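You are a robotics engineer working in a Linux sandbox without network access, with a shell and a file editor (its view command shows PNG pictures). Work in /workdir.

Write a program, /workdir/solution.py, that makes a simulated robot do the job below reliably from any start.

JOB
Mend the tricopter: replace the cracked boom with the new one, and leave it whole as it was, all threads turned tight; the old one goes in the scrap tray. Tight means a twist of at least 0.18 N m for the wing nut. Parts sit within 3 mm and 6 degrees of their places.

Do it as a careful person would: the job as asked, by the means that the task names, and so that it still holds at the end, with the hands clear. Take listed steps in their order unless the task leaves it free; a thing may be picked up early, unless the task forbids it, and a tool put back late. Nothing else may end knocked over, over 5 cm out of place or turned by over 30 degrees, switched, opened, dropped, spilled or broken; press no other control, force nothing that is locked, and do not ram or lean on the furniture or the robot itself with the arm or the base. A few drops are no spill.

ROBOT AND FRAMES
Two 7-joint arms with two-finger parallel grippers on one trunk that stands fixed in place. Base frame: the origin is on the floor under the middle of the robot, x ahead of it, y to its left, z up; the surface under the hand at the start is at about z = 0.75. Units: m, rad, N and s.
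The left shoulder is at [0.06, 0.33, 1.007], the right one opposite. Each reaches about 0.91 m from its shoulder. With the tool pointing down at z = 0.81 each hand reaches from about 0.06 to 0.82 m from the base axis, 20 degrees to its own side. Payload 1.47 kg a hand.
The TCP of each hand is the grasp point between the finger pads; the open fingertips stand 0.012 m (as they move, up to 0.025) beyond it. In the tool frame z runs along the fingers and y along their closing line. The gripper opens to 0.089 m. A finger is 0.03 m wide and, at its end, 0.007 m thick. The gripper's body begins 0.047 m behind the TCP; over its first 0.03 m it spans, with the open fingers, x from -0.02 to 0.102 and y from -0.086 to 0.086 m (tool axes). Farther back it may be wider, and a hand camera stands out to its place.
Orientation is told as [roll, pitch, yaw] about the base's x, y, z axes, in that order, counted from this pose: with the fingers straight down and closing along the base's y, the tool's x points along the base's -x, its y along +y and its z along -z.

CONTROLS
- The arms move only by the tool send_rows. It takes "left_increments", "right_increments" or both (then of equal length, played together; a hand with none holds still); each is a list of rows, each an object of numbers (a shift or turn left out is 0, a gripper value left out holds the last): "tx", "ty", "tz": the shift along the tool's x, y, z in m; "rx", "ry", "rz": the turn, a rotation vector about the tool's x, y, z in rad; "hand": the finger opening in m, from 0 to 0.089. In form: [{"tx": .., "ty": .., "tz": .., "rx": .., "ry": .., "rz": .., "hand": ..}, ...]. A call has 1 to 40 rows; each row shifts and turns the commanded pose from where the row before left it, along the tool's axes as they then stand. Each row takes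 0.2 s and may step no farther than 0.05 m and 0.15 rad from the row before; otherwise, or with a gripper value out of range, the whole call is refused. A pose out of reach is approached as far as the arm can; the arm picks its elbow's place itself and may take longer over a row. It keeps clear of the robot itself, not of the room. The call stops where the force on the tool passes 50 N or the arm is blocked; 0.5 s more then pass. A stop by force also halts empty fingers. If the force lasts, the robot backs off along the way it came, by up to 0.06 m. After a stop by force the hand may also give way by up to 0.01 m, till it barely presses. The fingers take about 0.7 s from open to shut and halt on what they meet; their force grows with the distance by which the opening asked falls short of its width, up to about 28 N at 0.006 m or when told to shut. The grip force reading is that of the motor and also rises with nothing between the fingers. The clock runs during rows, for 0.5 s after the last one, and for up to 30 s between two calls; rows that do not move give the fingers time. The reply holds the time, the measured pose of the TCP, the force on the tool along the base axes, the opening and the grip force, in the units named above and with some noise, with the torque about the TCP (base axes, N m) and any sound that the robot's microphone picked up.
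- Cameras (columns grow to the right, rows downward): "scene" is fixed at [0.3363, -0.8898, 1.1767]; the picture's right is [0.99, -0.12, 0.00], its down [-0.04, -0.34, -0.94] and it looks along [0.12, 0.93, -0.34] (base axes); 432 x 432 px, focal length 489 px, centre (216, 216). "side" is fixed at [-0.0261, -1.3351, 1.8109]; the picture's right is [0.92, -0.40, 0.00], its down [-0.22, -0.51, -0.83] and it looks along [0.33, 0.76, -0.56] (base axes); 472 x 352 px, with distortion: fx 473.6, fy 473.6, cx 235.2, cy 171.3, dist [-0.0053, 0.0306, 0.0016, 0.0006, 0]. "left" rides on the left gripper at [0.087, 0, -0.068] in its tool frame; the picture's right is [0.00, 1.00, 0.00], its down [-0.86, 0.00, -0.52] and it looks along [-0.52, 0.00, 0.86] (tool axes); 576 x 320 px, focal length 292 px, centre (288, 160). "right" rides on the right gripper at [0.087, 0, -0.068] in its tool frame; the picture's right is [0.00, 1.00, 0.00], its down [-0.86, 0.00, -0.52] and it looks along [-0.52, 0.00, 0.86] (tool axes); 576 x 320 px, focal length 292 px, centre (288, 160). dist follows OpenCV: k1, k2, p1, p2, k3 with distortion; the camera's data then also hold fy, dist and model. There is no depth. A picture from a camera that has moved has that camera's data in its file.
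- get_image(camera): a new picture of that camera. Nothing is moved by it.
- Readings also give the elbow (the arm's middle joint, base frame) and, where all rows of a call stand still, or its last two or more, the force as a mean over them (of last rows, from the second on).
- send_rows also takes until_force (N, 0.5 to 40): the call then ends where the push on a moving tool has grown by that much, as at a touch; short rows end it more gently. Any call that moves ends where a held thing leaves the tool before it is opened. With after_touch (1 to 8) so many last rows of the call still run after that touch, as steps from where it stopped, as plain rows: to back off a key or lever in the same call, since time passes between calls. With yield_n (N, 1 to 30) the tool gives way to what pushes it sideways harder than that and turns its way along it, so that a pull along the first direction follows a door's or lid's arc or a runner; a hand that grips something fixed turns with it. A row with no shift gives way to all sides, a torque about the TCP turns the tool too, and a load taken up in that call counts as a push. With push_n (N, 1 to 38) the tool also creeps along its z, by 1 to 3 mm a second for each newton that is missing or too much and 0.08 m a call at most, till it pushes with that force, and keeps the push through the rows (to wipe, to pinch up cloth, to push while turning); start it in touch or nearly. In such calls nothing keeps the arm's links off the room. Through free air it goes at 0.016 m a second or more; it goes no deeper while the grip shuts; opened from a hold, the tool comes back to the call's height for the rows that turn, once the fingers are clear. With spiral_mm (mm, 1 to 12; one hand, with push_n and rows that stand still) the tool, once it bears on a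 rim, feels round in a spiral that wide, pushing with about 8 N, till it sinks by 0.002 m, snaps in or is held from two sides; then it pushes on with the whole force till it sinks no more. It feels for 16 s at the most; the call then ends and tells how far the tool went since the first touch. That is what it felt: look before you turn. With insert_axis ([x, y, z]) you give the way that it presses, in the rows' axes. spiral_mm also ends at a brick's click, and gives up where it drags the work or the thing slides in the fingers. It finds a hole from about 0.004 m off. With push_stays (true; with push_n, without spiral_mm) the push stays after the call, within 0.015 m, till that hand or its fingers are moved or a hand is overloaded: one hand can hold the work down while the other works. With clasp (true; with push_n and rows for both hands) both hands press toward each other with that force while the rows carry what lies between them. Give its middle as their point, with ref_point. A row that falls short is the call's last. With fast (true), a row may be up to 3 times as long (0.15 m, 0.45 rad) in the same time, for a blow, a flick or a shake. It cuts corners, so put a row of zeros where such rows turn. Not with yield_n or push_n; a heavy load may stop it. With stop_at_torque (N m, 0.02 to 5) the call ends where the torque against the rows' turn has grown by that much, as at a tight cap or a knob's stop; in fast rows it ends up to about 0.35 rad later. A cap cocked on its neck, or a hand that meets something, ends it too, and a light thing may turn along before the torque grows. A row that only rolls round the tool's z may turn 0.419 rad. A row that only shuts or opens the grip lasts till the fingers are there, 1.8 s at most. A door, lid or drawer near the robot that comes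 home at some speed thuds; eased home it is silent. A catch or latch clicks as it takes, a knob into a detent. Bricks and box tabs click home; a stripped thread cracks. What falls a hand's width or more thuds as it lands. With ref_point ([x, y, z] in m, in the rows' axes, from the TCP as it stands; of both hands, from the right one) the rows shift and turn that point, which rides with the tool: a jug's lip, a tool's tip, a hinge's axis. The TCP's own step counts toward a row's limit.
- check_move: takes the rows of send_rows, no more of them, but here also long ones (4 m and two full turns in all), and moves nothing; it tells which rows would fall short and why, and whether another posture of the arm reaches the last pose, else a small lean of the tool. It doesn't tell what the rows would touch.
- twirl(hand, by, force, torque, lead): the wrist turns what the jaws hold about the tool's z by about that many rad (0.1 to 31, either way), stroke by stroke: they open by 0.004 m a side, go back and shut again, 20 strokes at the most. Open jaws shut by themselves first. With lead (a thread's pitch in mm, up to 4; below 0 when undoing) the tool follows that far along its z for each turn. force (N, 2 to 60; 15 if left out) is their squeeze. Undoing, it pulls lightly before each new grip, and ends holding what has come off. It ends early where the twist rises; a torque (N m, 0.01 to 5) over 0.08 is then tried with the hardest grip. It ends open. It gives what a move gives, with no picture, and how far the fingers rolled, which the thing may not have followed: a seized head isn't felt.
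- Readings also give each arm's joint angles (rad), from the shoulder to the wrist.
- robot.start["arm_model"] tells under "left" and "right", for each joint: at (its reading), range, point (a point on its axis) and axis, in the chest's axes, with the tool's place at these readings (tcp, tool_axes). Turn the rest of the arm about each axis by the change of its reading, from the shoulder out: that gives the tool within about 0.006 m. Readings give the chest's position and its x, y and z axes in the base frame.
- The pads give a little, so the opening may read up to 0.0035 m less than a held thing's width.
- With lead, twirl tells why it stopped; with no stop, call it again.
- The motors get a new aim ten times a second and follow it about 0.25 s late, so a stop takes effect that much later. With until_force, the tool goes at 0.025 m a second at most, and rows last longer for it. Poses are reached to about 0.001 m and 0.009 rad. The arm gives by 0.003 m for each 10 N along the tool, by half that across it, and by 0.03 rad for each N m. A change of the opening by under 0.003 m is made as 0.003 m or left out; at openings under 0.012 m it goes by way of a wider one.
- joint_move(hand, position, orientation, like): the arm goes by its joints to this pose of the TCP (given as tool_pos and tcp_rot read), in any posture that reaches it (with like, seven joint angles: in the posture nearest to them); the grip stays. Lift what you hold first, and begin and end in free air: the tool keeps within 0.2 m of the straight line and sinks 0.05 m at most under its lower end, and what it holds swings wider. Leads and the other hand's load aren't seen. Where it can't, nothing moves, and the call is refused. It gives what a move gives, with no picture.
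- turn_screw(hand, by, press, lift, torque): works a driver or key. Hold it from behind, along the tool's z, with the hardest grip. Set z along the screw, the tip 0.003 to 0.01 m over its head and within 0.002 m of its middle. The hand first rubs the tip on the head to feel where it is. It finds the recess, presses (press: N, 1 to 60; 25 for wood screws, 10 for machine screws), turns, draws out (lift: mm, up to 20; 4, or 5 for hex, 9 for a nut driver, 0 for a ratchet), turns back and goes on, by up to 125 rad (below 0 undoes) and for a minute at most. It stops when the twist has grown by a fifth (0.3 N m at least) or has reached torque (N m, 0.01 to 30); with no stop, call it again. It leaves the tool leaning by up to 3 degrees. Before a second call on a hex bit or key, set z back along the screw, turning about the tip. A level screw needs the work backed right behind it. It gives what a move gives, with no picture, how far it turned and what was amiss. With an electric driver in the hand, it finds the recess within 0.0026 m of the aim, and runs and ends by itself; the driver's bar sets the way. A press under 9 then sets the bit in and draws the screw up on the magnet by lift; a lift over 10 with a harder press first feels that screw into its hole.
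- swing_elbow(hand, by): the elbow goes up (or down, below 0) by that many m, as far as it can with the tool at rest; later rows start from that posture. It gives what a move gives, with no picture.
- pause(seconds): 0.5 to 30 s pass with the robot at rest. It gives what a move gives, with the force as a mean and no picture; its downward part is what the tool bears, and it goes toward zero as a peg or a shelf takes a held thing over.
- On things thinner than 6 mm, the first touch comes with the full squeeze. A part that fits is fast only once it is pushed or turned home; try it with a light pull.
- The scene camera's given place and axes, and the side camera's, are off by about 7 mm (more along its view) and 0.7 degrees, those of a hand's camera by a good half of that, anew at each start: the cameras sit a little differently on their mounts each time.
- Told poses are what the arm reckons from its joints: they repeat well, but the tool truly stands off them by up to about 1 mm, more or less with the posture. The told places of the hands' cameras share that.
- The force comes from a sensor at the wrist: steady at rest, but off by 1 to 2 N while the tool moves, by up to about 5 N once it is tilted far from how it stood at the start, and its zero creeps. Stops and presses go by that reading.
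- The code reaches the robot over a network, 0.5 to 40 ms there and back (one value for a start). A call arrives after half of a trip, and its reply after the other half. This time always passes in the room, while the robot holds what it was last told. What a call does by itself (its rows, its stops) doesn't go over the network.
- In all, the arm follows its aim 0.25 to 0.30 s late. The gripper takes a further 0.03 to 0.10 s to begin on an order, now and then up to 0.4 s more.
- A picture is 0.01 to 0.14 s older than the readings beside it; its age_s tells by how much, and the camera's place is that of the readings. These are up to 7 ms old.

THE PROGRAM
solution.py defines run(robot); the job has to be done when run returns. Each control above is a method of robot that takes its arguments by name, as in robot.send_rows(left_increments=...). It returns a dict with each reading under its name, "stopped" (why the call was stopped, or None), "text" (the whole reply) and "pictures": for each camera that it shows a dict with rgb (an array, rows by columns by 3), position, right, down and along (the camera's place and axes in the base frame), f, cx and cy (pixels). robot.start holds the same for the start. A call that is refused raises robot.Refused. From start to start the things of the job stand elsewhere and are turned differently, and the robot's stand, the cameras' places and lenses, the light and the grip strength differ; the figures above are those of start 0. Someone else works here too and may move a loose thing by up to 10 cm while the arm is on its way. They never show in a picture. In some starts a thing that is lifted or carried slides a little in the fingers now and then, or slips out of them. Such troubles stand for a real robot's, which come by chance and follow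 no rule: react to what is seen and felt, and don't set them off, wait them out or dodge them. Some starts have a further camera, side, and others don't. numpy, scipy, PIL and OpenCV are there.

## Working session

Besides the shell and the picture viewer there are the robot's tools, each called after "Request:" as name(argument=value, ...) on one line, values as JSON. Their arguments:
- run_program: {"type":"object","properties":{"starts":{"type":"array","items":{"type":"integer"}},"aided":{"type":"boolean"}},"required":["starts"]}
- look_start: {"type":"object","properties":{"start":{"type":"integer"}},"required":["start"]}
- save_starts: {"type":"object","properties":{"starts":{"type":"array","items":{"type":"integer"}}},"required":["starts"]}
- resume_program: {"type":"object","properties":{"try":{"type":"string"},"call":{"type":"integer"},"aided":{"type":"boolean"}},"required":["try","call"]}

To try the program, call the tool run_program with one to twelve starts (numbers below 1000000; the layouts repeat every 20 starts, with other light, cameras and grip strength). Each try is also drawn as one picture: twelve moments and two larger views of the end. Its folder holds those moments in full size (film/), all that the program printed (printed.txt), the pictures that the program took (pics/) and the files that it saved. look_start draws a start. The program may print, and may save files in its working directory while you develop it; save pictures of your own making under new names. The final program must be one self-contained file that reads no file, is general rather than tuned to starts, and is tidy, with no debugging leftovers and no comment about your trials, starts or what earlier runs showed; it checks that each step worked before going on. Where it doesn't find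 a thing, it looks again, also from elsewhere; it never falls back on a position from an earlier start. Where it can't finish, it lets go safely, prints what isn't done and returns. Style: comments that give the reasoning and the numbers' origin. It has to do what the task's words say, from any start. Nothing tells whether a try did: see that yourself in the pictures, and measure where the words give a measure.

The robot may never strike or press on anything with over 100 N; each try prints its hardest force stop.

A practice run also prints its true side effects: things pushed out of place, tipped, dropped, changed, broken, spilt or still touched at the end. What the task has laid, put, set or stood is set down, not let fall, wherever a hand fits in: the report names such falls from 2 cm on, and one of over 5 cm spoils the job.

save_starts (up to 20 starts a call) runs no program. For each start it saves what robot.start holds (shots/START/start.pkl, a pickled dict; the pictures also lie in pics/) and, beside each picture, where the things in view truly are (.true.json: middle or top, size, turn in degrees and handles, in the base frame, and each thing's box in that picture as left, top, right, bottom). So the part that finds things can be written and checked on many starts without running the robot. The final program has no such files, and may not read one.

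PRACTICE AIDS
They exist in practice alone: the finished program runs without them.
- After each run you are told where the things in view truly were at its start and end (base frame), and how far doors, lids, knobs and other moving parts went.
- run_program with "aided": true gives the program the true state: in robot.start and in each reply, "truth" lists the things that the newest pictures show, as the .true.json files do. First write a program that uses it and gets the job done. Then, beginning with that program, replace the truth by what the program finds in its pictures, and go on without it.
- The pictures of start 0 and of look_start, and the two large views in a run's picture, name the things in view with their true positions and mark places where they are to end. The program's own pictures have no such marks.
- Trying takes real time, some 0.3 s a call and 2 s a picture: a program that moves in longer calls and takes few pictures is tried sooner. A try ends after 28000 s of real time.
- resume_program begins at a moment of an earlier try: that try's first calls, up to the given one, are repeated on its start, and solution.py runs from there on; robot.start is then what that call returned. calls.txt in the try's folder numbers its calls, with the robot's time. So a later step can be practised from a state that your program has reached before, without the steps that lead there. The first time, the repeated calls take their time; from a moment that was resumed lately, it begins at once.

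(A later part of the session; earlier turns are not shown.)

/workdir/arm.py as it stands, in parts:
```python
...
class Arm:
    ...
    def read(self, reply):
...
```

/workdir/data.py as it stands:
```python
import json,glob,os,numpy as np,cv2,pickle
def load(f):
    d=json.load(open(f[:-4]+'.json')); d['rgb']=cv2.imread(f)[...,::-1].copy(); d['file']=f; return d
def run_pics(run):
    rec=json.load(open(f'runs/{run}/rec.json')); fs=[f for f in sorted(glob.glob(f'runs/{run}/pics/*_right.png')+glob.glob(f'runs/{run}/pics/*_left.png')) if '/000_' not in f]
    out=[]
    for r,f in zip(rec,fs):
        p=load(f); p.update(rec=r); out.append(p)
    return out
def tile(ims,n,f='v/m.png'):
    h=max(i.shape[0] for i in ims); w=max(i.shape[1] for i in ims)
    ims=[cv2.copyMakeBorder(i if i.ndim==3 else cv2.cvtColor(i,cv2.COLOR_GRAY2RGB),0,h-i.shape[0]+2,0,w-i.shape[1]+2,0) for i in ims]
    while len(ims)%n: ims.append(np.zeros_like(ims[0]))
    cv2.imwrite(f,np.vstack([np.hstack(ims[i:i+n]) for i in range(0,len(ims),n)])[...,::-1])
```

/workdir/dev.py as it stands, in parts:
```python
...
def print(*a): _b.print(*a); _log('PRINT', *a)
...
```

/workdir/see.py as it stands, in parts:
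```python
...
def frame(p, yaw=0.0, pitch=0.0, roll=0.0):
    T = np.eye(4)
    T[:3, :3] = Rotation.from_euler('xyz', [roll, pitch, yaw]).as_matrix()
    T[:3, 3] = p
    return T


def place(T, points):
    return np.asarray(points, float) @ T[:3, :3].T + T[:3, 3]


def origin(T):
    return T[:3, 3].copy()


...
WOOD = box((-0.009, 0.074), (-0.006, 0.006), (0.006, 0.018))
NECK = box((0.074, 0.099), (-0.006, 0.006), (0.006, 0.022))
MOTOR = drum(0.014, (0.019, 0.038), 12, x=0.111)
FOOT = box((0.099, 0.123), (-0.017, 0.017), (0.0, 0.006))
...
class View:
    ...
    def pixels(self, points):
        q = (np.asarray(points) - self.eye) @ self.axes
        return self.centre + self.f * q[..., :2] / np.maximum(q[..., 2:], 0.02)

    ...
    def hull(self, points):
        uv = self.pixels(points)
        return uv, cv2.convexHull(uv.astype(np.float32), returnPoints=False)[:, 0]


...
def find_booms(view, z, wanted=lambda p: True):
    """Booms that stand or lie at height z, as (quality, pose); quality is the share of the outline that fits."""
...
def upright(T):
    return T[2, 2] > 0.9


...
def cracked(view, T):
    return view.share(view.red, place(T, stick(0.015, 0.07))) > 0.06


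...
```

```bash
        return self.search(arm, name) if T is None else T

    def over_hub(self, offset):
        arm = self.right
        for _ in range(4):
            hub = self.where['hub']
            self.travel(arm, offset(hub))
            view = self.look(arm)
            T = fit_hub(view, hub)
            if T is None and self.spy(view, 'hub') is None:
                self.search(arm, 'hub')
            elif T is not None:
                self.where['hub'] = T
                return view
        raise Mishap('the hub cannot be made out')

    # ---- finding room

    def walls(self):
        _, labels = cv2.connectedComponents((~morph(self.bare, cv2.MORPH_CLOSE, 3)).astype(np.uint8))
        return depth(labels != labels[0, 0])

    def free_spot(self, arms, radius, cost, but=None):
        room = depth(morph(self.bare, cv2.MORPH_CLOSE, 3))
        for name in self.where.keys() - {but}:
            extent = {'hub': 0.148, 'tray': 0.112}.get(name) or PARTS[name].radius
            room = np.minimum(room, distances(self.middle(name)) - extent)
        total = cost + 3 * np.clip(0.12 - self.walls(), 0, None) + 3 * np.clip(radius + 0.03 - room, 0, None)
        total[room < radius] = np.inf
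        for arm in arms:
            out = distances(arm.shoulder)
            total += 3 * np.clip(out - 0.58, 0, None)
            total[(out < 0.28) | (out > 0.68)] = np.inf
        if np.isinf(total.min()):
            raise Mishap('there is no free place on the table')
        return at(GRID[np.unravel_index(total.argmin(), total.shape)], self.z)

    def travel(self, arm, goal, gap=None, exact=False):
        high = max(arm.aim[2, 3], goal[2, 3])
        if apart(origin(arm.aim), origin(goal)) > 0.02 or turn_between(arm.aim, goal) > 0.2:
            high = max(high, self.z + (HOVER if self.held is None else CARRY + PARTS[self.held].grip[2, 3]))
        if high > arm.aim[2, 3] + 0.002:
            arm.go(raised(arm.aim, min(high, self.z + HOVER + 0.02)) if arm.aim[2, 3] < self.z + HOVER else arm.aim, 0.015)
        step = 0.04 if self.held is None else 0.025
        start, end = origin(arm.aim), origin(goal)
        if turn_between(arm.aim, goal) > 0.6 and high < self.z + 0.18:
            walls = self.walls()
            if walls[distances(start, end) < CELL].min() < 0.1:
                detour = distances(start) + distances(end) + 9 * (walls < 0.11) + 9 * (distances(arm.shoulder) > 0.66)
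                via = at(GRID[np.unravel_index(detour.argmin(), detour.shape)], high)
                arm.go(shifted(arm.aim, via - start), step)
                arm.go(shifted(goal, via - end), step)
        if goal[2, 3] < self.z + HOVER - 0.002 and goal[2, 3] < high - 0.002:
            arm.go(raised(goal, min(high, self.z + HOVER)), step, gap)
            arm.go(goal, 0.01, exact=exact, until_force=5)
        else:
            arm.go(goal, step, gap, exact)

    def withdraw(self, arm):
        p = at(arm.shoulder + 0.29 * heading(arm.sign * 0.55), self.z + 0.25)
        self.travel(arm, frame(p, arm.yaw_for(p, float(np.clip(arm.wrist, -2.2, 2.2)))))

    # ---- picking up and setting down

    def grip_pose(self, arm, name):
        T = self.where[name]
        if name == 'wing nut':
            T = frame(origin(T), arm.nearest_yaw(T, math.pi, 0.0))
        elif name == 'clamp disc':
            T = frame(origin(T), self.disc_grip_yaw(arm, T))
        return T @ PARTS[name].grip

    def disc_grip_yaw(self, arm, T):
        if T[2, 3] > self.z + 0.01:
            return arm.nearest_yaw(self.where['hub'], math.pi / 3, 0.0)
        return arm.yaw_for(origin(T), 0.0)

    def fetch(self, arm, name):
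        part = PARTS[name]
        if name not in self.where:
            self.search(arm, name)
        for _ in range(6):
            goal = self.grip_pose(arm, name)
            self.travel(arm, raised(goal, self.z + HOVER), part.opening)
            self.sight(arm, name)
            goal = self.grip_pose(arm, name)
            if apart(origin(goal), origin(arm.aim)) > 0.015 or turn_between(goal, arm.aim) > 0.2 or \
                    arm.aim[2, 3] > self.z + HOVER + 0.01:
                continue
            arm.go(shifted(goal, 0.04 * UP), 0.02, exact=True)
            touched = arm.lower(goal[2, 3], 4.0, 0.0)
            T = self.spy(self.look(arm), name)
            goal = self.grip_pose(arm, name)
            if T is None or touched or apart(origin(goal), origin(arm.pose)) > 0.006 or turn_between(goal, arm.pose) > 0.15:
                arm.go(raised(arm.aim, self.z + HOVER), 0.02)
                continue
            if np.linalg.norm(origin(goal) - origin(arm.pose)) > 0.0008 or turn_between(goal, arm.pose) > 0.02:
                arm.aim = arm.pose
                arm.go(goal)
            arm.grip(part.width)
            self.held = name
            inside = relative(arm.pose, T)
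            yaw = yaw_of(inside) if name == 'clamp disc' else yaw_of(inside) - wrap(yaw_of(inside), math.pi)
            return frame((inside[0, 3], 0, inside[2, 3]), yaw)
        raise Mishap('the %s could not be gripped' % name)

    def lift(self, arm):
        arm.go(raised(arm.aim, self.z + CARRY + PARTS[self.held].grip[2, 3]), 0.008)

    def set_down(self, arm, z):
        name = self.held
        arm.lower(z - 0.004, 3.0, 0.014)
        arm.release(PARTS[name].opening)
        self.held = None
        self.where[name] = raised(arm.pose @ np.linalg.inv(PARTS[name].grip), self.z)

    def park(self, arm, p, yaw):
        name = self.held
        self.travel(arm, frame(at(p, arm.aim[2, 3]), yaw))
        self.set_down(arm, self.z + PARTS[name].grip[2, 3])
        arm.go(raised(arm.aim, self.z + HOVER), 0.02)
        self.sight(arm, name)

    def parking(self, name):
        hub = self.where['hub']
        cost = distances(origin(hub))
        for other in ('tray', 'new boom'):
            cost = cost + 2 * np.clip(0.13 - distances(place(hub, (0.08, 0, 0)), self.middle(other)), 0, None)
        return self.free_spot([self.right], PARTS[name].opening / 2 + 0.025, cost, name)

    # ---- the steps

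    def survey(self):
        arm = self.right
        views = [View(self.robot.start['pictures'][a.side], a.mount, a.gap) for a in (arm, self.left)]
        for view in views:
            self.bare |= view.plan(morph(view.table, cv2.MORPH_OPEN, 3), self.z) > 0.9
        for a in (self.left, arm):
            a.lift_elbow()
        self.withdraw(self.left)
        self.feel_table()
        if self.spy(views[0], 'hub') is None:
            self.search(arm, 'hub')
        self.calibrate()
        for name in ('tray', 'new boom'):
            if not any(self.spy(view, name) is not None for view in (views[::-1] if name == 'tray' else views)):
                self.search(arm, name)

    def feel_table(self):
        arm = self.right
        p = self.free_spot([arm], 0.05, distances(origin(arm.pose)))
        self.travel(arm, frame(at(p, self.z + HOVER), arm.yaw_for(p, -2.2)), 0.0)
        if not arm.lower(self.z - 0.02, 4.0, 0.0):
            raise Mishap('the table is not where it should be')
        arm.go(arm.by(0.004 * UP))
        if not arm.lower(arm.aim[2, 3] - 0.008, 3.0):
            raise Mishap('the table is not where it should be')
        self.z = arm.pose[2, 3] - fingertip(arm.gap)
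        arm.go(raised(arm.aim, self.z + HOVER), 0.03, gap=CLEAR_OF_WINGS)

    def calibrate(self):
        arm, seen = self.right, []
        for wrist, height in ((-2.2, 0.15), (-2.2, 0.09), (-0.7, 0.09), (0.8, 0.09), (2.2, 0.09), (2.2, 0.15)):
            p = arm.in_reach(at(origin(self.where['hub']), self.z + height))
            arm.go(frame(p, arm.yaw_for(p, wrist)))
            view = self.look(arm)
            found = find_disc(view, self.z + DISC_Z)
            if found:
                seen.append((view, *found))
            if not found or apart(origin(found[0]), origin(self.where['hub'])) > 0.02:
                self.sight(arm, 'hub')
        seen = [s for s in seen if apart(origin(s[1]), origin(seen[-1][1])) < 0.02]
        if len(seen) < 4:
            raise Mishap('the clamp disc was not seen well enough to check the camera')
        first = seen[0][1]

        def misses(x):
            out = [x[:6] / (0.012, 0.012, 0.02, 0.025, 0.025, 0.025)]
            for view, T, dots, uv in seen:
                view.remount(x[:6])
                sixths = yaw_of(T) - yaw_of(first) - wrap(yaw_of(T) - yaw_of(first), math.pi / 3)
                out.append((view.pixels(place(nudged(first, x[6:] + (0, 0, sixths)), dots)) - uv).ravel())
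            return np.concatenate(out)
        x = solve(misses, np.zeros(9))
        if np.median(np.abs(misses(x))) > 0.8:
            raise Mishap('the views of the clamp disc do not agree')
        arm.mount = x[:6]
        disc = self.where['clamp disc'] = nudged(first, x[6:])
        self.where['hub'] = shifted(self.where['hub'], at(origin(disc) - origin(self.where['hub']), 0))
        self.disc_yaw = yaw_of(disc) - yaw_of(self.where['hub'])

    def on_stud(self, height, wrist=None, yaw=None):
        def offset(hub):
            p = origin(hub) + height * UP
            return frame(p, self.right.yaw_for(p, wrist) if yaw is None else yaw)
        return offset

    def pinch_nut(self, wrist):
        arm = self.right
        view = self.over_hub(self.on_stud(HOVER - 0.01, wrist))
        hub = self.where['hub']
        quality, nut = fit_nut(view, greyness(view), standing_nuts(origin(hub) + NUT_Z * UP))
        if quality < 0.45 or apart(origin(nut), origin(hub)) > 0.005:
            return None
        self.over_hub(self.on_stud(HOVER - 0.01, yaw=arm.nearest_yaw(nut, math.pi, wrist)))
        base = frame(origin(self.where['hub']) + NUT_Z * UP, yaw_of(arm.aim)) @ PARTS['wing nut'].grip
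        arm.go(base, 0.005, CLEAR_OF_WINGS, exact=True, until_force=5)
        self.zero = arm.rest()
        arm.grip(0.004)
        return arm.aim

    def bear(self, base, force):
        arm = self.right
        if self.give is None:
            self.give = -0.0002 * heading(arm.bearing(origin(base))) - 0.00055 * UP
        for _ in range(5):
            arm.play(arm.line(shifted(arm.aim, origin(base) + force * self.give - origin(arm.aim)), 0.005) + [{}] * 3)
            miss = arm.force - self.zero - force * UP
            self.give = self.give + miss * (0.0002, 0.0002, 0.0005) / force
            if np.abs(miss).max() < 2:
                break

    def hold_at(self, p):
        arm = self.right
        return arm.line(shifted(arm.aim, p - origin(arm.aim)), 0.007)

    def regrip(self, base, back, rise, look):
        arm = self.right
        arm.width = None
        p = origin(base) + rise * UP
        arm.play(self.hold_at(origin(base)) + [{'hand': CLEAR_OF_WINGS}] + self.hold_at(p) + arm.spin(back))
        hub = fit_hub(arm.look(), self.where['hub']) if look else None
        if hub is not None:
            self.where['hub'] = hub
            p = at(origin(hub), p[2])
        if hub is not None or np.linalg.norm(origin(arm.pose) - p) > 0.0015:
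            arm.aim = arm.pose
            arm.go(frame(p, yaw_of(arm.pose)))
        arm.grip(0.004)
        return arm.aim

    def nut_holds(self, base, lift=0.003):
        arm = self.right
        arm.play(self.hold_at(origin(base)) + arm.line(arm.by(lift * UP), 0.001) + [{}] * 4)
        return arm.force[2] - self.zero[2] < -1.3

    def unscrew(self):
        arm = self.right
        base = self.pinch_nut(1.2)
        if base is None:
            return False
        self.bear(base, 15)
        turn = arm.wrist + math.pi / 2
        for stroke in range(24):
            press = 15 if stroke < 9 else 6
            rows = self.hold_at(origin(base) + press * self.give)
            if stroke == 0:
                rows += arm.spin(0.5, 0.1)
            if arm.play(rows + arm.spin(turn - 0.5 * (stroke == 0))):
                raise Mishap('the wing nut does not turn')
            if stroke >= 9 and not self.nut_holds(base) and not self.nut_holds(base, 0.007):
                self.strokes = stroke + 1
                return True
            base = self.regrip(base, -math.pi, PITCH * turn / (2 * math.pi) * (stroke < 13), stroke % 3 == 0)
            turn = math.pi
        raise Mishap('the wing nut does not come off')

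    def take_nut_off(self):
        arm = self.right
        if self.unscrew():
            self.held = 'wing nut'
            self.lift(arm)
            p = self.parking('wing nut')
            self.park(arm, p, arm.yaw_for(p, 0.0))
        else:
            self.sight(arm, 'wing nut')

    def take_disc_off(self):
        arm = self.right
        view = self.over_hub(self.on_stud(HOVER, 0.0))
        found = find_disc(view, self.z + DISC_Z)
        if found and apart(origin(found[0]), origin(self.where['hub'])) < 0.005:
            self.where['clamp disc'] = found[0]
            self.fetch(arm, 'clamp disc')
            self.lift(arm)
            p = self.parking('clamp disc')
            self.park(arm, p, arm.yaw_for(p, 0.0))
        else:
            self.where['clamp disc'] = raised(self.where['clamp disc'], self.z)
            self.sight(arm, 'clamp disc')

    def tray_goal(self, arm):
        tray = self.where['tray']
        spots = place(tray, box((-0.012, 0, 0.012), (-0.01, 0, 0.01), (0,)))
        reach = arm.reach(self.z + CARRY + 0.03) - 0.008
        p = min(spots, key=lambda p: apart(p, origin(tray)) + 9 * max(0, apart(p, arm.shoulder) + 0.007 - reach))
        yaw = arm.nearest_yaw(tray, math.pi, 0.0)
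        p = p - 0.007 * heading(yaw)
        return frame(at(p, self.z + CARRY + 0.029), yaw) if apart(p, arm.shoulder) < reach else None

    def in_tray(self, view):
        tray = self.where['tray']
        inside = np.vstack([np.linspace((-0.09, y, 0.02), (0.09, y, 0.02), 90) for y in np.arange(-0.044, 0.045, 0.002)])
        return view.share(view.wood, place(tray, inside)) > 0.012

    def scrap_old_boom(self):
        name = 'old boom'
        self.where.setdefault(name, seat(self.where['hub']))
        arm = self.right
        on_hub = apart(origin(self.where[name]), origin(self.where['hub'])) < 0.03
        if self.tray_goal(arm) is None and not on_hub and apart(self.middle(name), self.left.shoulder) < 0.66:
            arm = self.left
        self.withdraw(self.left if arm is self.right else self.right)
        self.fetch(arm, name)
        self.lift(arm)
        if self.tray_goal(arm) is None and arm is self.right:
            cost = distances(origin(arm.aim)) + distances(origin(self.where['tray']))
            p = self.free_spot([self.right, self.left], 0.085, cost, name)
            yaw = min(np.arange(0, 6.28, 0.1), key=lambda yaw: max(abs(a.wrist_at(p, yaw)) for a in (self.right, self.left)))
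            self.park(arm, p, yaw)
            return self.scrap_old_boom()
        for _ in range(4):
            goal = self.tray_goal(arm)
            if goal is None:
                raise Mishap('the tray is out of reach')
            self.travel(arm, goal)
            self.sight(arm, 'tray')
            goal = self.tray_goal(arm)
            if goal is not None and apart(origin(goal), origin(arm.aim)) < 0.015 and turn_between(goal, arm.aim) < 0.15:
                break
        self.travel(arm, goal)
        self.set_down(arm, self.z + 0.004 + 0.029)
        arm.go(raised(arm.aim, self.z + HOVER + 0.02), 0.02)
        view = self.look(arm)
        if self.spy(view, 'tray') is None or not self.in_tray(view):
            raise Mishap('the old boom is not in the tray')
        del self.where[name]
        self.withdraw(self.left)

    def rivet_miss(self):
        arm, rays = self.right, []
        for out in (0.07, 0.015):
            view = self.over_hub(lambda hub: hub @ frame((out, 0, HOVER - 0.01)))
            T = seat(self.where['hub'])
            uv = find_rivet(view, T, 0.011)
            if uv is None:
                return None
            rays.append((view.eye - place(T, RIVET), view.onto(uv, self.z) - view.eye))
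        across = [np.eye(3) - np.outer(d, d) / (d @ d) for _, d in rays]
        return np.linalg.solve(sum(across), sum(a @ eye for a, (eye, _) in zip(across, rays)))

    def fit_new_boom(self):
        arm, name = self.right, 'new boom'
        to_hand = np.linalg.inv(self.fetch(arm, name))
        self.lift(arm)
        self.over_hub(lambda hub: seat(hub) @ frame((-0.012, 0, CARRY)) @ to_hand)
        goal = seat(self.where['hub']) @ to_hand
        arm.go(shifted(goal, CARRY * UP))
        arm.go(shifted(goal, 0.02 * UP), 0.006, exact=True, until_force=5)
        for _ in range(4):
            arm.lower(goal[2, 3] - 0.005, 6.0, 0.02)
            grip = arm.pose
            arm.release(PARTS[name].opening)
            self.held = None
            self.where[name] = seat(self.where['hub'])
            miss = self.rivet_miss()
            if miss is None:
                break
            if miss[2] < 0.0028 and math.hypot(*miss[:2]) < 0.0022:
                del self.where[name]
                return
            self.travel(arm, grip, exact=True)
            arm.grip(PARTS[name].width)
            self.held = name
            arm.go(arm.by(0.005 * UP), 0.002)
            arm.go(shifted(raised(grip, arm.aim[2, 3]), -at(miss, 0)), exact=True)
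        raise Mishap('the new boom is not in its seat')

    def put_disc_back(self):
        arm, name = self.right, 'clamp disc'
        inside = self.fetch(arm, name)
        self.lift(arm)

        def over_stud(height):
            def offset(hub):
                wanted = frame(origin(hub), yaw_of(hub) + self.disc_yaw - yaw_of(inside))
                yaw = arm.nearest_yaw(wanted, math.pi / 3, 0.0) + yaw_of(inside)
                return frame(origin(hub) + height * UP, yaw) @ np.linalg.inv(inside)
            return offset
        self.over_hub(over_stud(CARRY))
        goal = over_stud(DISC_Z)(self.where['hub'])
        for hop in np.vstack([np.zeros(3), ring(0.001, 0, 6), ring(0.002, 0, 12)]):
            arm.go(shifted(goal, hop + (STUD_Z - DISC_Z + 0.005) * UP), 0.005, exact=True)
            arm.lower(goal[2, 3] - 0.004, 3.0, 0.03)
            if arm.pose[2, 3] < goal[2, 3] + 0.005:
                break
            arm.go(arm.by(0.005 * UP))
        else:
            raise Mishap('the clamp disc does not go over the stud')
        arm.release(PARTS[name].opening)
        self.held = None
        self.where[name] = raised(self.where['hub'], self.z + DISC_Z)
        view = self.over_hub(lambda hub: raised(arm.aim, self.z + HOVER))
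        if self.spy(view, name) is None or apart(self.middle(name), self.middle('hub')) > 0.002:
            raise Mishap('the clamp disc does not lie flat on the booms')

    def start_nut(self):
        arm, name = self.right, 'wing nut'
        inside = self.fetch(arm, name)
        self.lift(arm)
        self.over_hub(self.on_stud(CARRY + 0.037, -math.pi / 2))
        yaw = yaw_of(arm.aim)
        top = frame(origin(self.where['hub']) + STUD_Z * UP, yaw) @ frame(-origin(inside))
        for hop in np.vstack([np.zeros(3), ring(0.001, 0, 6)]):
            arm.go(shifted(top, hop + 0.006 * UP), 0.005, exact=True)
            self.zero = arm.rest()
            if not arm.lower(top[2, 3] - 0.008, 3.0, 0.02):
                break
            base = frame(origin(arm.pose), yaw)
            arm.play(self.hold_at(origin(base) + 4 * self.give) + arm.spin(-math.pi, 0.3))
            if self.nut_holds(base):
                self.held = None
                del self.where[name]
                return base
            arm.go(arm.by(0.005 * UP))
            arm.play(arm.spin(math.pi))
        raise Mishap('the wing nut does not take the thread')

    def screw_nut_on(self):
        arm = self.right
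        if 'wing nut' in self.where:
            base = self.regrip(self.start_nut(), math.pi, -PITCH / 2, True)
        else:
            base = self.pinch_nut(-math.pi / 2)
            if base is None:
                raise Mishap('the wing nut is not on the stud')
        lowest = self.z + NUT_Z + 0.037
        for stroke in range(24):
            near = stroke >= self.strokes - 4
            if near:
                self.bear(base, 20)
            else:
                arm.play(self.hold_at(origin(base) + 12 * self.give))
            end = yaw_of(base) - math.pi
            while True:
                left = wrap(yaw_of(arm.aim) - end + 1) - 1 if False else (yaw_of(arm.aim) - end + 0.5) % (2 * math.pi) - 0.5
                if left < 0.05:
                    break
                aim = origin(arm.aim)
                if not arm.play(arm.spin(-left, 0.13 if near else 0.4), stop_at_torque=0.13 if near else 0.2):
                    break
                if self.tighten(base):
                    return
            rise = -PITCH / 2 if base[2, 3] > lowest + 0.0003 else 0
            base = self.regrip(base, math.pi, rise, stroke % 3 == 2)
        raise Mishap('the wing nut does not come tight')

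    def tighten(self, base):
        arm = self.right
        self.bear(base, 22)
        for _ in range(14):
            if arm.twist < 0.06:
                return False
            if arm.twist > 0.3:
                arm.play(arm.spin(0.02) + self.hold_at(origin(base)))
                arm.release(CLEAR_OF_WINGS)
                return True
            arm.play(arm.spin(-0.06) + [{}] * 2)
        raise Mishap('the twist does not rise')

    def inspect(self):
        self.over_hub(self.on_stud(HOVER + 0.03, 0.0))

    def recover(self):
        for arm in (self.right, self.left):
            arm.read(self.robot.pause(seconds=0.5))
            arm.aim = arm.pose
            if arm.width is not None and self.held is not None:
                name = self.held
                self.lift(arm)
                p = self.free_spot([arm], PARTS[name].radius + 0.02, distances(origin(arm.aim)), name)
                self.park(arm, p, yaw_of(arm.aim))
            elif arm.pose[2, 3] < self.z + HOVER + 0.03:
                if self.held is not None:
                    self.where[self.held] = raised(arm.pose @ np.linalg.inv(PARTS[self.held].grip), self.z)
                    self.held = None
                arm.release(max(arm.gap + 0.012, 0.03))
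                arm.go(raised(arm.aim, self.z + HOVER + 0.03), 0.02)

    def persist(self, step):
        for _ in range(5):
            try:
                step()
                return True
            except (Mishap, self.robot.Refused) as mishap:
                print('Trying again:', mishap)
            try:
                self.recover()
            except (Mishap, self.robot.Refused) as mishap:
                print('While clearing the hands:', mishap)
        return False


def distances(a, b=None):
    offset = GRID - at(a, 0)
    if b is not None:
        way = at(b - a, 0)
        offset = offset - np.clip(offset @ way / max(way @ way, 1e-9), 0, 1)[..., None] * way
    return np.linalg.norm(offset, axis=2)


def run(robot):
    job = Job(robot)
    steps = [('find the parts', job.survey),
             ('take the wing nut off', job.take_nut_off),
             ('take the clamp disc off', job.take_disc_off),
             ('lay the cracked boom in the scrap tray', job.scrap_old_boom),
             ('fit the new boom', job.fit_new_boom),
             ('put the clamp disc back', job.put_disc_back),
             ('screw the wing nut tight', job.screw_nut_on),
             ('check the tricopter', job.inspect)]
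    for i, (_, step) in enumerate(steps):
        if not job.persist(step):
            print('Not done: ' + '; '.join(what for what, _ in steps[i:]))
            break
    else:
        print('The tricopter is mended.')
    for arm in (job.left, job.right):
        job.persist(lambda: job.withdraw(arm))
E
cat > dev.py <<'E'


# ======== development only
import json as _json, traceback as _tb, builtins as _b
np.set_printoptions(suppress=True, linewidth=200, precision=4)
_S = dict(n=0, t=0.0, truth=[], rec=[])
def _log(*a):
    with open('log.txt', 'a') as f: _b.print(f"{_S['n']:3d} {_S['t']:5.0f}", *a, file=f)
def print(*a): _b.print(*a); _log('PRINT', *a)
def _who(): return '>'.join(f.name for f in _tb.extract_stack() if not f.name.startswith('_') and f.name in vars(Job) and f.name not in ('persist', 'travel', 'look'))
class _Robot:
    def __init__(s, r): s.r = r; s.start = r.start; s.Refused = r.Refused
    def __getattr__(s, k):
        def _f(**kw):
            _S['n'] += 1
            o = getattr(s.r, k)(**kw); _S['t'] = o.get('time', _S['t'])
            side = 'left' if 'left_increments' in kw or kw.get('hand') == 'left' or kw.get('camera') == 'left' else 'right'
            if k == 'get_image':
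                _S['truth'] = o.get('truth', []); a = getattr(_S['job'], side)
                _S['rec'].append(dict(n=_S['n'], tag=_who(), side=side, pose=a.pose.tolist(), gap=a.gap, mount=list(a.mount), z=_S['job'].z, truth=_S['truth'], where={k: v.tolist() for k, v in _S['job'].where.items()}))
                _json.dump(_S['rec'], open('rec.json', 'w')); _log('pic', _who())
            elif k == 'check_move': _log('check', o['text'][:150])
            elif k == 'send_rows':
                h = [l for l in o['text'].split('\n') if 'heard' in l]
                _log(side[0], _who(), len(kw[side + '_increments']), 'p', o[side + '_tool_pos'], 'y', o[side + '_tcp_rot'][2], 'q7', o[side + '_joint angles'][6], 'F', o.get(side + '_mean force', o[side + '_wrist_force']), 'T', o[side + '_wrist_torque'][2], 'g', o[side + '_finger_gap'], ('STOP ' + o['stopped'][:40]) if o['stopped'] else '', *h)
            return o
        return _f
def _true(name, T):
    n = {'hub': 'tricopter hub', 'tray': 'scrap tray', 'old boom': 'cracked boom', 'new boom': 'boom'}.get(name, name); out = []
    for t in _S['truth']:
        if t['name'] == n:
            y = math.radians(t['yaw']); c = np.array(t['centre'])
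            if name == 'hub': c = c + 0.02975 * heading(y + math.pi / 2); y -= math.pi / 6
            if 'boom' in name: c = c - 0.0585 * heading(y)
            out.append((apart(c, origin(T)) if T is not None else 0, c, y, t['tilt'], t['foot_top_z']))
    if not out: return ''
    _, c, y, tilt, z = min(out, key=lambda o: o[0])
    if T is None: return f'truth {c} tilt {tilt} z {z}'
    per = {'clamp disc': math.pi / 3, 'wing nut': math.pi, 'tray': math.pi}.get(name, 2 * math.pi)
    return f"err {((origin(T) - c)[:2] * 1000).round(1)} {math.degrees(wrap(yaw_of(T) - y, per)):.1f} tilt {tilt} z {z}"
def _wrap(cls, k, f):
    g = getattr(cls, k)
    def _w(*a, **kw):
        o = g(*a, **kw); f(o, *a); return o
    setattr(cls, k, _w)
_wrap(Job, '__init__', lambda o, j, r: _S.update(job=j))
_wrap(Job, 'spy', lambda T, j, v, n: _log('  spy', n, None if T is None else (origin(T), round(math.degrees(yaw_of(T)), 1), round(T[2, 2], 2)), _true(n, T)))
_wrap(Job, 'over_hub', lambda o, j, f: _log('  hub', origin(j.where['hub']), round(math.degrees(yaw_of(j.where['hub'])), 1), _true('hub', j.where['hub'])))
_wrap(Job, 'feel_table', lambda o, j: _log('  table', j.z))
_wrap(Job, 'calibrate', lambda o, j: _log('  mount', j.right.mount))
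_wrap(Job, 'rivet_miss', lambda o, j: _log('  rivet miss', None if o is None else o * 1000))
_wrap(Job, 'fetch', lambda o, j, a, n: _log('  inside', n, origin(o) * 1000, yaw_of(o)))
_run = run
def run(robot):
    try: _run(_Robot(robot))
    except Exception:
        _log(_tb.format_exc()); raise
E
cat > build.sh <<'E'
#!/bin/bash
cd /workdir; cat see.py arm.py job.py > solution.py
for f in "$@"; do cat $f >> solution.py; done
python3 -m py_compile solution.py && python3 -m pyflakes solution.py 2>/dev/null; wc -l solution.py
E
chmod +x build.sh; sed -i 's/^import math$/import math\nfrom collections import namedtuple/' see.py; ./build.sh dev.py; grep -h "turn 1[0-9]" runs/015_start7/log.txt | cut -c1-160
```

```text
1411 solution.py
turn 10 False r t=319.5 p=[0.6734 0.0326 0.8163] yaw=2.152 F=[-5.6 -4.1 21.6] T=0.03 gap=0.0041 dq7=-0.11 q7=1.468
turn 11 False r t=331.2 p=[0.6727 0.0333 0.8157] yaw=2.152 F=[-3.3 -2.1 19. ] T=0.08 gap=0.0041 dq7=-0.11 q7=1.466
turn 12 True r t=339.4 p=[0.6734 0.0323 0.8155] yaw=-1.513 F=[-1.2  0.   1.3] T=-0.05 gap=0.0041 dq7=0.02 q7=-1.021
```

```bash
cd /workdir && sed -i 's/left = wrap(yaw_of(arm.aim) - end + 1) - 1 if False else /left = /; /^                aim = origin(arm.aim)$/d' job.py && wc -l see.py arm.py job.py dev.py && ./build.sh dev.py && grep -c "^def " see.py && grep "^def " see.py | sort | uniq -d
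```

```text
  571 see.py
  162 arm.py
  620 job.py
   57 dev.py
 1410 total
1410 solution.py
50
```

Request:
run_program(starts=[0], aided=true)

```text
start 0: the program crashed; ended at 320 s after 216 calls; force stops 0; side effects: none; picture: runs/017_start0/film.png
truly, at the start (base frame, m): tricopter hub middle [0.412, -0.032, 0.769], turned -110.0 degrees; boom middle [0.51, -0.319, 0.774], turned 38.0 degrees; boom middle [0.515, -0.068, 0.774], turned -20.0 degrees; boom middle [0.425, 0.036, 0.774], turned 100.0 degrees; clamp disc middle [0.44, -0.042, 0.774], turned -110.0 degrees; wing nut middle [0.44, -0.042, 0.791], turned -110.0 degrees; cracked boom middle [0.379, -0.093, 0.774], turned -140.0 degrees; tri scrap top [0.623, 0.141, 0.754], turned 94.0 degrees; scrap tray middle [0.623, 0.141, 0.765], turned 94.0 degrees; leaflet middle [0.85, 0.128, 0.883], turned -81.0 degrees
truly, at the end (base frame, m): tricopter hub middle [0.413, -0.032, 0.769], turned -109.0 degrees; boom middle [0.51, -0.319, 0.774], turned 38.0 degrees; boom middle [0.515, -0.068, 0.774], turned -20.0 degrees; boom middle [0.426, 0.037, 0.774], turned 100.0 degrees; clamp disc middle [0.33, -0.254, 0.756], turned -134.0 degrees; wing nut middle [0.607, -0.183, 0.761], turned -165.0 degrees; cracked boom middle [0.621, 0.14, 0.778], turned 95.0 degrees; tri scrap top [0.623, 0.141, 0.754], turned 94.0 degrees
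Trying again: it slipped out of the fingers
Traceback (most recent call last):
  File "solution.py", line 1408, in run
    try: _run(_Robot(robot))
         ~~~~^^^^^^^^^^^^^^^
  File "solution.py", line 1347, in run
    if not job.persist(step):
           ~~~~~~~~~~~^^^^^^
  File "solution.py", line 1317, in persist
    step()
    ~~~~^^
  File "solution.py", line 1179, in fit_new_boom
    to_hand = np.linalg.inv(self.fetch(arm, name))
                            ~~~~~~~~~~^^^^^^^^^^^
  File "solution.py", line 1397, in _w
    o = g(*a, **kw); f(o, *a); return o
  File "solution.py", line 909, in fetch
    self.travel(arm, raised(goal, self.z + HOVER), part.opening)
    ~~~~~~~~~~~^^^^^^^^^^^^^^^^^^^^^^^^^^^^^^^^^^^^^^^^^^^^^^^^^
  File "solution.py", line 873, in travel
    if walls[distances(start, end) < CELL].min() < 0.1:
       ~~~~~~~~~~~~~~~~~~~~~~~~~~~~~~~~~~~~~~~^^
ValueError: zero-size array to reduction operation minimum which has no identity
```

```bash
cd /workdir && cat > lg.sh <<'E'
#!/bin/bash
# lg.sh run [from] [to] : compact log
awk -v a=${2:-0} -v b=${3:-9999} '$1>=a && $1<=b' runs/$1/log.txt | grep -v ' pic ' | sed 's/take_nut_off>//; s/take_disc_off>//; s/scrap_old_boom>//g; s/fit_new_boom>//; s/put_disc_back>//; s/screw_nut_on>//; s/survey>//; s/, /,/g; s/array//; s/np.float64//; s/  */ /g' | cut -c1-${W:-150}
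E
chmod +x lg.sh; ./lg.sh 017_start0 | grep -E "spy|hub \[|table [0-9]|mount|inside|PRINT|STOP|heard|check"; ./lg.sh 017_start0 200 216
```

```text
 5 8 r feel_table 5 p [0.4755,-0.1948,0.8549] y -0.627 q7 -2.217 F [0.6,0.1,0.2] T 0.0 g 0.0 
 7 13 r feel_table 27 p [0.4754,-0.1947,0.774] y -0.625 q7 -2.286 F [0.2,-0.5,1.0] T 0.02 g 0.0 STOP stopped in row 19 (right hand): the forc
 8 14 r feel_table 1 p [0.4752,-0.1949,0.7781] y -0.623 q7 -2.281 F [0.1,0.0,-0.1] T 0.01 g 0.0 
 9 16 r feel_table 9 p [0.4754,-0.1948,0.7742] y -0.625 q7 -2.285 F [0.4,-0.3,0.5] T 0.01 g 0.0 STOP stopped in row 7 (right hand): the force
 10 17 r feel_table 3 p [0.4753,-0.195,0.8543] y -0.623 q7 -2.217 F [0.3,0.1,-0.1] T 0.0 g 0.0452 
 10 17 table 0.7499413601349979
 10 17 spy hub (([ 0.4415,-0.039 , 0.7499]),-139.5,(1.0)) 
 26 32 mount [-0.003 -0.0007 -0.0044 0.0024 -0.0027 -0.0004]
 26 32 spy tray (([0.6183,0.1456,0.7499]),94.9,(1.0)) err [-4.7 4.6] 0.9 tilt 0 z [0.75,0.78]
 26 32 spy new boom None truth [ 0.4639 -0.355 0.774 ] tilt 0 z [0.749,0.798]
 26 32 spy new boom None truth [ 0.4639 -0.355 0.774 ] tilt 0 z [0.749,0.798]
 30 40 spy new boom None truth [ 0.4639 -0.355 0.774 ] tilt 0 z [0.749,0.798]
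 33 43 spy new boom None truth [ 0.4639 -0.355 0.774 ] tilt 0 z [0.749,0.798]
 36 47 spy new boom None truth [ 0.4639 -0.355 0.774 ] tilt 0 z [0.749,0.798]
 39 52 spy new boom None truth [ 0.4639 -0.355 0.774 ] tilt 0 z [0.749,0.798]
 42 55 spy new boom (([ 0.3787,-0.0939, 0.7499]),41.0,(1.0)) err [-56.5 -72.3] -59.0 tilt 0 z [0.75,0.798]
 46 60 hub [ 0.4397 -0.042 0.7499] -139.3 err [-0.2 0.1] 0.7 tilt 0 z [0.75,0.788]
 51 66 hub [ 0.44 -0.0421 0.7499] -139.2 err [0. 0.] 0.8 tilt 0 z [0.75,0.788]
108 178 r park>set_down 24 p [0.6062,-0.1839,0.7868] y -2.871 q7 0.023 F [0.1,0.0,0.4] T 0.0 g 0.0041 STOP stopped in row 23 (right hand): the forc
111 180 spy wing nut (([ 0.6064,-0.1836, 0.7499]),-163.9,(1.0)) err [-0.6 -0.6] 1.1 tilt 0 z [0.75,0.771]
114 183 hub [ 0.4405 -0.0413 0.7499] -138.4 err [-0.6 0.4] 0.6 tilt 0 z [0.75,0.788]
116 184 spy clamp disc (([ 0.4402,-0.042 , 0.7679]),-108.1,(1.0)) err [0.2 0. ] -0.1 tilt 0 z [0.768,0.78]
120 188 spy clamp disc (([ 0.4402,-0.0425, 0.7679]),132.1,(1.0)) err [ 0.2 -0.5] 0.1 tilt 0 z [0.768,0.78]
122 190 inside clamp disc [ 0.182 0. -24.9556] -1.5627877243502957
126 200 r park>set_down 24 p [0.3296,-0.2543,0.7752] y -2.867 q7 -0.049 F [0.0,-0.5,0.5] T 0.02 g 0.056 STOP stopped in row 21 (right hand): the forc
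129 202 spy clamp disc (([ 0.3294,-0.2541, 0.7499]),166.0,(1.0)) err [-0.6 -0.1] -0.0 tilt 0 z [0.75,0.762]
133 206 spy old boom (([ 0.4244,-0.0555, 0.7499]),-139.7,(1.0)) err [-0.4 -0.1] 0.3 tilt 0 z [0.75,0.798]
137 210 spy old boom (([ 0.4242,-0.0557, 0.7499]),-139.6,(1.0)) err [-0.6 -0.3] 0.4 tilt 0 z [0.75,0.798]
138 212 inside old boom [-50.2471 0. -28.9583] 9.540979117872439e-17
139 214 r lift 8 p [0.3853,-0.0881,0.8161] y -2.442 q7 -0.045 F [-0.1,-0.4,-0.2] T 0.01 g 0.0 STOP stopped in row 6 (right hand): the held 
139 214 PRINT Trying again: it slipped out of the fingers
146 220 spy old boom (([ 0.4268,-0.0545, 0.7499]),-140.3,(1.0)) err [-0.1 -1.1] -0.3 tilt 3 z [0.75,0.804]
149 223 spy old boom (([ 0.4251,-0.0556, 0.7499]),-139.8,(1.0)) err [-1.7 -2.2] 0.2 tilt 3 z [0.75,0.804]
151 225 inside old boom [-50.5807 0. -29.4122] -6.852157730108388e-17
155 236 r park>set_down 25 p [0.2795,0.135,0.7785] y -2.978 q7 1.148 F [0.0,-0.6,1.1] T 0.03 g 0.0116 STOP stopped in row 24 (right hand): the forc
158 238 spy old boom (([0.3338,0.1438,0.7499]),-170.6,(1.0)) err [ 0. -0.4] 0.4 tilt 0 z [0.749,0.798]
164 248 spy old boom (([0.3358,0.1425,0.7499]),-170.7,(1.0)) err [ 2. -1.6] 0.3 tilt 0 z [0.749,0.798]
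168 252 spy old boom (([0.3359,0.1424,0.7499]),-170.7,(1.0)) err [ 2.2 -1.7] 0.3 tilt 0 z [0.749,0.798]
169 254 inside old boom [-50.7927 0. -29.0148] -7.025630077706069e-17
173 260 spy tray None truth [0.623 0.141 0.765] tilt 0 z [0.75,0.78]
176 263 spy tray (([0.6201,0.1368,0.7499]),95.0,(1.0)) err [-2.9 -4.2] 1.0 tilt 0 z [0.75,0.78]
179 273 l set_down 24 p [0.6216,0.1307,0.7824] y 1.66 q7 -1.052 F [0.0,0.3,0.6] T -0.01 g 0.0116 STOP stopped in row 24 (left hand): the force
182 275 spy tray (([0.6201,0.1343,0.7499]),95.0,(1.0)) err [-2.9 -6.7] 1.0 tilt 0 z [0.75,0.78]
186 280 check every row is in reach
189 285 spy new boom None truth [ 0.4639 -0.355 0.774 ] tilt 0 z [0.749,0.798]
190 285 check every row is in reach
192 287 check every row is in reach
194 289 spy new boom None truth [ 0.4639 -0.355 0.774 ] tilt 0 z [0.749,0.798]
197 292 spy new boom None truth [ 0.4639 -0.355 0.774 ] tilt 0 z [0.749,0.798]
200 296 spy new boom None truth [ 0.4639 -0.355 0.774 ] tilt 0 z [0.749,0.798]
204 301 spy new boom None truth [ 0.4639 -0.355 0.774 ] tilt 0 z [0.749,0.798]
207 304 spy new boom None truth [ 0.4639 -0.355 0.774 ] tilt 0 z [0.749,0.798]
210 309 spy new boom None truth [ 0.4639 -0.355 0.774 ] tilt 0 z [0.749,0.798]
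213 314 spy new boom (([ 0.0424,-0.8892, 0.757 ]),74.1,(-0.09)) err [-421.5 -534.1] 36.1 tilt 0 z [0.749,0.798]
216 320 spy new boom (([-1.4196,-0.4974, 0.757 ]),45.5,(-0.09)) err [-1883.5 -142.4] 7.5 tilt 0 z [0.749,0.798]
200 296 spy new boom None truth [ 0.4639 -0.355 0.774 ] tilt 0 z [0.749,0.798]
201 297 r fetch>sight>search 1 p [0.4356,-0.0426,0.9489] y -2.428 q7 -0.009 F [0.17,-0.23,-0.07] T 0.01 g 0.0356 
202 300 r fetch>sight>search 11 p [0.5279,-0.3305,1.0197] y -0.941 q7 -2.224 F [0.0,-0.1,0.1] T 0.02 g 0.0356 
204 301 spy new boom None truth [ 0.4639 -0.355 0.774 ] tilt 0 z [0.749,0.798]
205 304 r fetch>sight>search 7 p [0.4467,-0.0653,1.0183] y -0.344 q7 -2.232 F [0.1,-0.1,0.3] T 0.01 g 0.0356 
207 304 spy new boom None truth [ 0.4639 -0.355 0.774 ] tilt 0 z [0.749,0.798]
208 308 r fetch>sight>search 11 p [0.5079,-0.4677,1.0201] y -1.241 q7 -2.208 F [0.3,-0.3,-0.2] T 0.01 g 0.0356 
210 309 spy new boom None truth [ 0.4639 -0.355 0.774 ] tilt 0 z [0.749,0.798]
211 314 r fetch>sight>search 14 p [0.5283,-0.3301,1.0196] y 3.138 q7 -0.01 F [0.0,-0.1,-0.3] T 0.01 g 0.0356 
213 314 spy new boom (([ 0.0424,-0.8892, 0.757 ]),74.1,(-0.09)) err [-421.5 -534.1] 36.1 tilt 0 z [0.749,0.798]
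214 320 r fetch 18 p [0.0828,-0.8484,0.8554] y 1.292 q7 0.737 F [0.3,-2.2,-1.0] T -0.3 g 0.0356 
216 320 spy new boom (([-1.4196,-0.4974, 0.757 ]),45.5,(-0.09)) err [-1883.5 -142.4] 7.5 tilt 0 z [0.749,0.798]
216 320 Traceback (most recent call last):
```

```bash
cd /workdir && cat > h.py <<'E'
import json,glob,os,sys,time,pickle,numpy as np,cv2
from data import load,tile
exec(open('see.py').read()+open('arm.py').read()+open('job.py').read())
np.set_printoptions(suppress=True,linewidth=200,precision=4)
def pics(run,ns=None):
    out=[]
    for r in json.load(open(f'runs/{run}/rec.json')):
        if ns is not None and r['n'] not in ns: continue
        fs=glob.glob(f"runs/{run}/pics/{r['n']:03d}_{r['side']}.png")
        if not fs: continue
        p=load(fs[0]); p.update(r); p['v']=View(p,np.array(r['mount']),r['gap']); p['where']={k:np.array(v) for k,v in r['where'].items()}; out.append(p)
    return out
def draw(im,v,T,parts,col=(0,255,255)):
    for c in parts:
        uv,h=v.hull(place(T,c)); cv2.polylines(im,[(uv[h]*16).astype(np.int32)],True,col,1,cv2.LINE_AA,4)
def label(im,s): cv2.putText(im,s,(3,14),0,0.5,(255,255,0)); return im
def classes(v):
    im=np.zeros(v.table.shape+(3,),np.uint8)+np.uint8([0,0,255])
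    for k,c in (('table',(0,110,0)),('dark',(40,40,40)),('pale',(200,200,200)),('wood',(230,200,100)),('orange',(255,120,0)),('red',(255,0,0)),('purple',(150,0,200))): im[getattr(v,k)]=c
    return im
BOOM=(WOOD,NECK,MOTOR,FOOT)
E
python3 - <<'E'
exec(open('/workdir/h.py').read())
ims=[]
for p in pics('017_start0',(30,39,204)):
    v=p['v']; im=p['rgb'].copy()
    for q,T in find_booms(v,0.75): draw(im,v,T,BOOM); print(p['n'],round(q,2),origin(T),upright(T),cracked(v,T))
    ims+=[label(im,str(p['n'])),classes(v)]
tile(ims[::2]+ims[1::2],3)
E
```

```text
39 0.54 [ 0.5112 -0.0682  0.75  ] True False
39 0.5 [0.4172 0.0644 0.75  ] True False
39 0.46 [ 0.3534 -0.0978  0.7571] False True
39 0.45 [0.7647 0.2699 0.7571] False False
39 0.36 [0.9196 0.1293 0.7571] False False
39 0.3 [ 0.4592 -0.3504  0.7571] False False
39 0.18 [0.8467 0.1186 0.7571] False False
39 0.15 [0.787  0.0817 0.7571] False False
39 0.08 [ 0.5641 -0.6184  0.7571] False False
```

View /workdir/v/m.png

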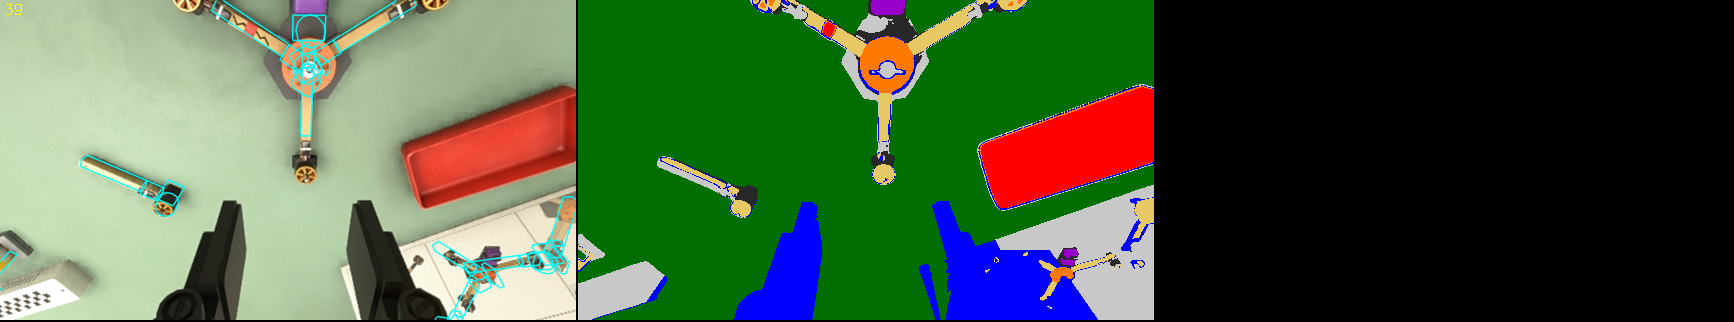

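```bash
cd /workdir && ls runs/017_start0/pics | tr '\n' ' ' | cut -c1-600; echo; sed -n '28,34p' runs/017_start0/calls.txt | cut -c1-120; grep ' pic ' runs/017_start0/log.txt | awk '{printf $1" "}'; python3 - <<'E'
exec(open('/workdir/h.py').read())
p=pics('017_start0',(39,))[0]; v=p['v']
T=frame((0.4639,-0.355,0.75),math.radians(38))
for y in (-0.012,-0.008,-0.004,0,0.004,0.008,0.012):
    u,w=v.pixels(place(T,(0.04,y,0.018))).round().astype(int); print(y,p['rgb'][w,u],v.norm[w,u],round(v.warm[w,u],2),round(v.green[w,u],2))
E
```

```text
000_left.json 000_left.png 000_right.json 000_right.png 000_scene.json 000_scene.png 000_side.json 000_side.png 016_right.json 016_right.png 018_right.json 018_right.png 022_right.json 022_right.png 025_right.json 025_right.png 029_right.json 029_right.png 031_right.json 031_right.png 036_right.json 036_right.png 039_right.json 039_right.png 043_right.json 043_right.png 047_right.json 047_right.png 050_right.json 050_right.png 055_right.json 055_right.png 061_right.json 061_right.png 074_right.json 074_right.png 088_right.json 088_right.png 102_right.json 102_right.png 117_right.json 117_right

28 39.2 s send_rows
29 40.1 s swing_elbow
30 40.1 s get_image
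31 42.3 s send_rows
32 43.2 s swing_elbow
33 43.2 s get_image
34 46.3 s send_rows
13 15 18 21 24 26 30 33 36 39 42 46 51 61 72 83 95 111 114 116 120 129 133 137 146 149 158 164 168 173 176 182 189 194 197 200 204 207 210 213 216 -0.012 [191 214 175] [0.8745 1.049  0.9672] -0.09 0.98
-0.008 [195 211 170] [0.8929 1.0343 0.9395] -0.05 0.8
-0.004 [250 252 203] [1.1447 1.2353 1.1219] 0.02 0.45
0 [253 252 206] [1.1584 1.2353 1.1385] 0.02 0.38
0.004 [244 237 190] [1.1172 1.1618 1.0501] 0.07 0.2
0.008 [136 118  67] [0.6227 0.5784 0.3703] 0.25 -0.38
0.012 [117 102  58] [0.5357 0.5    0.3205] 0.22 -0.4
```

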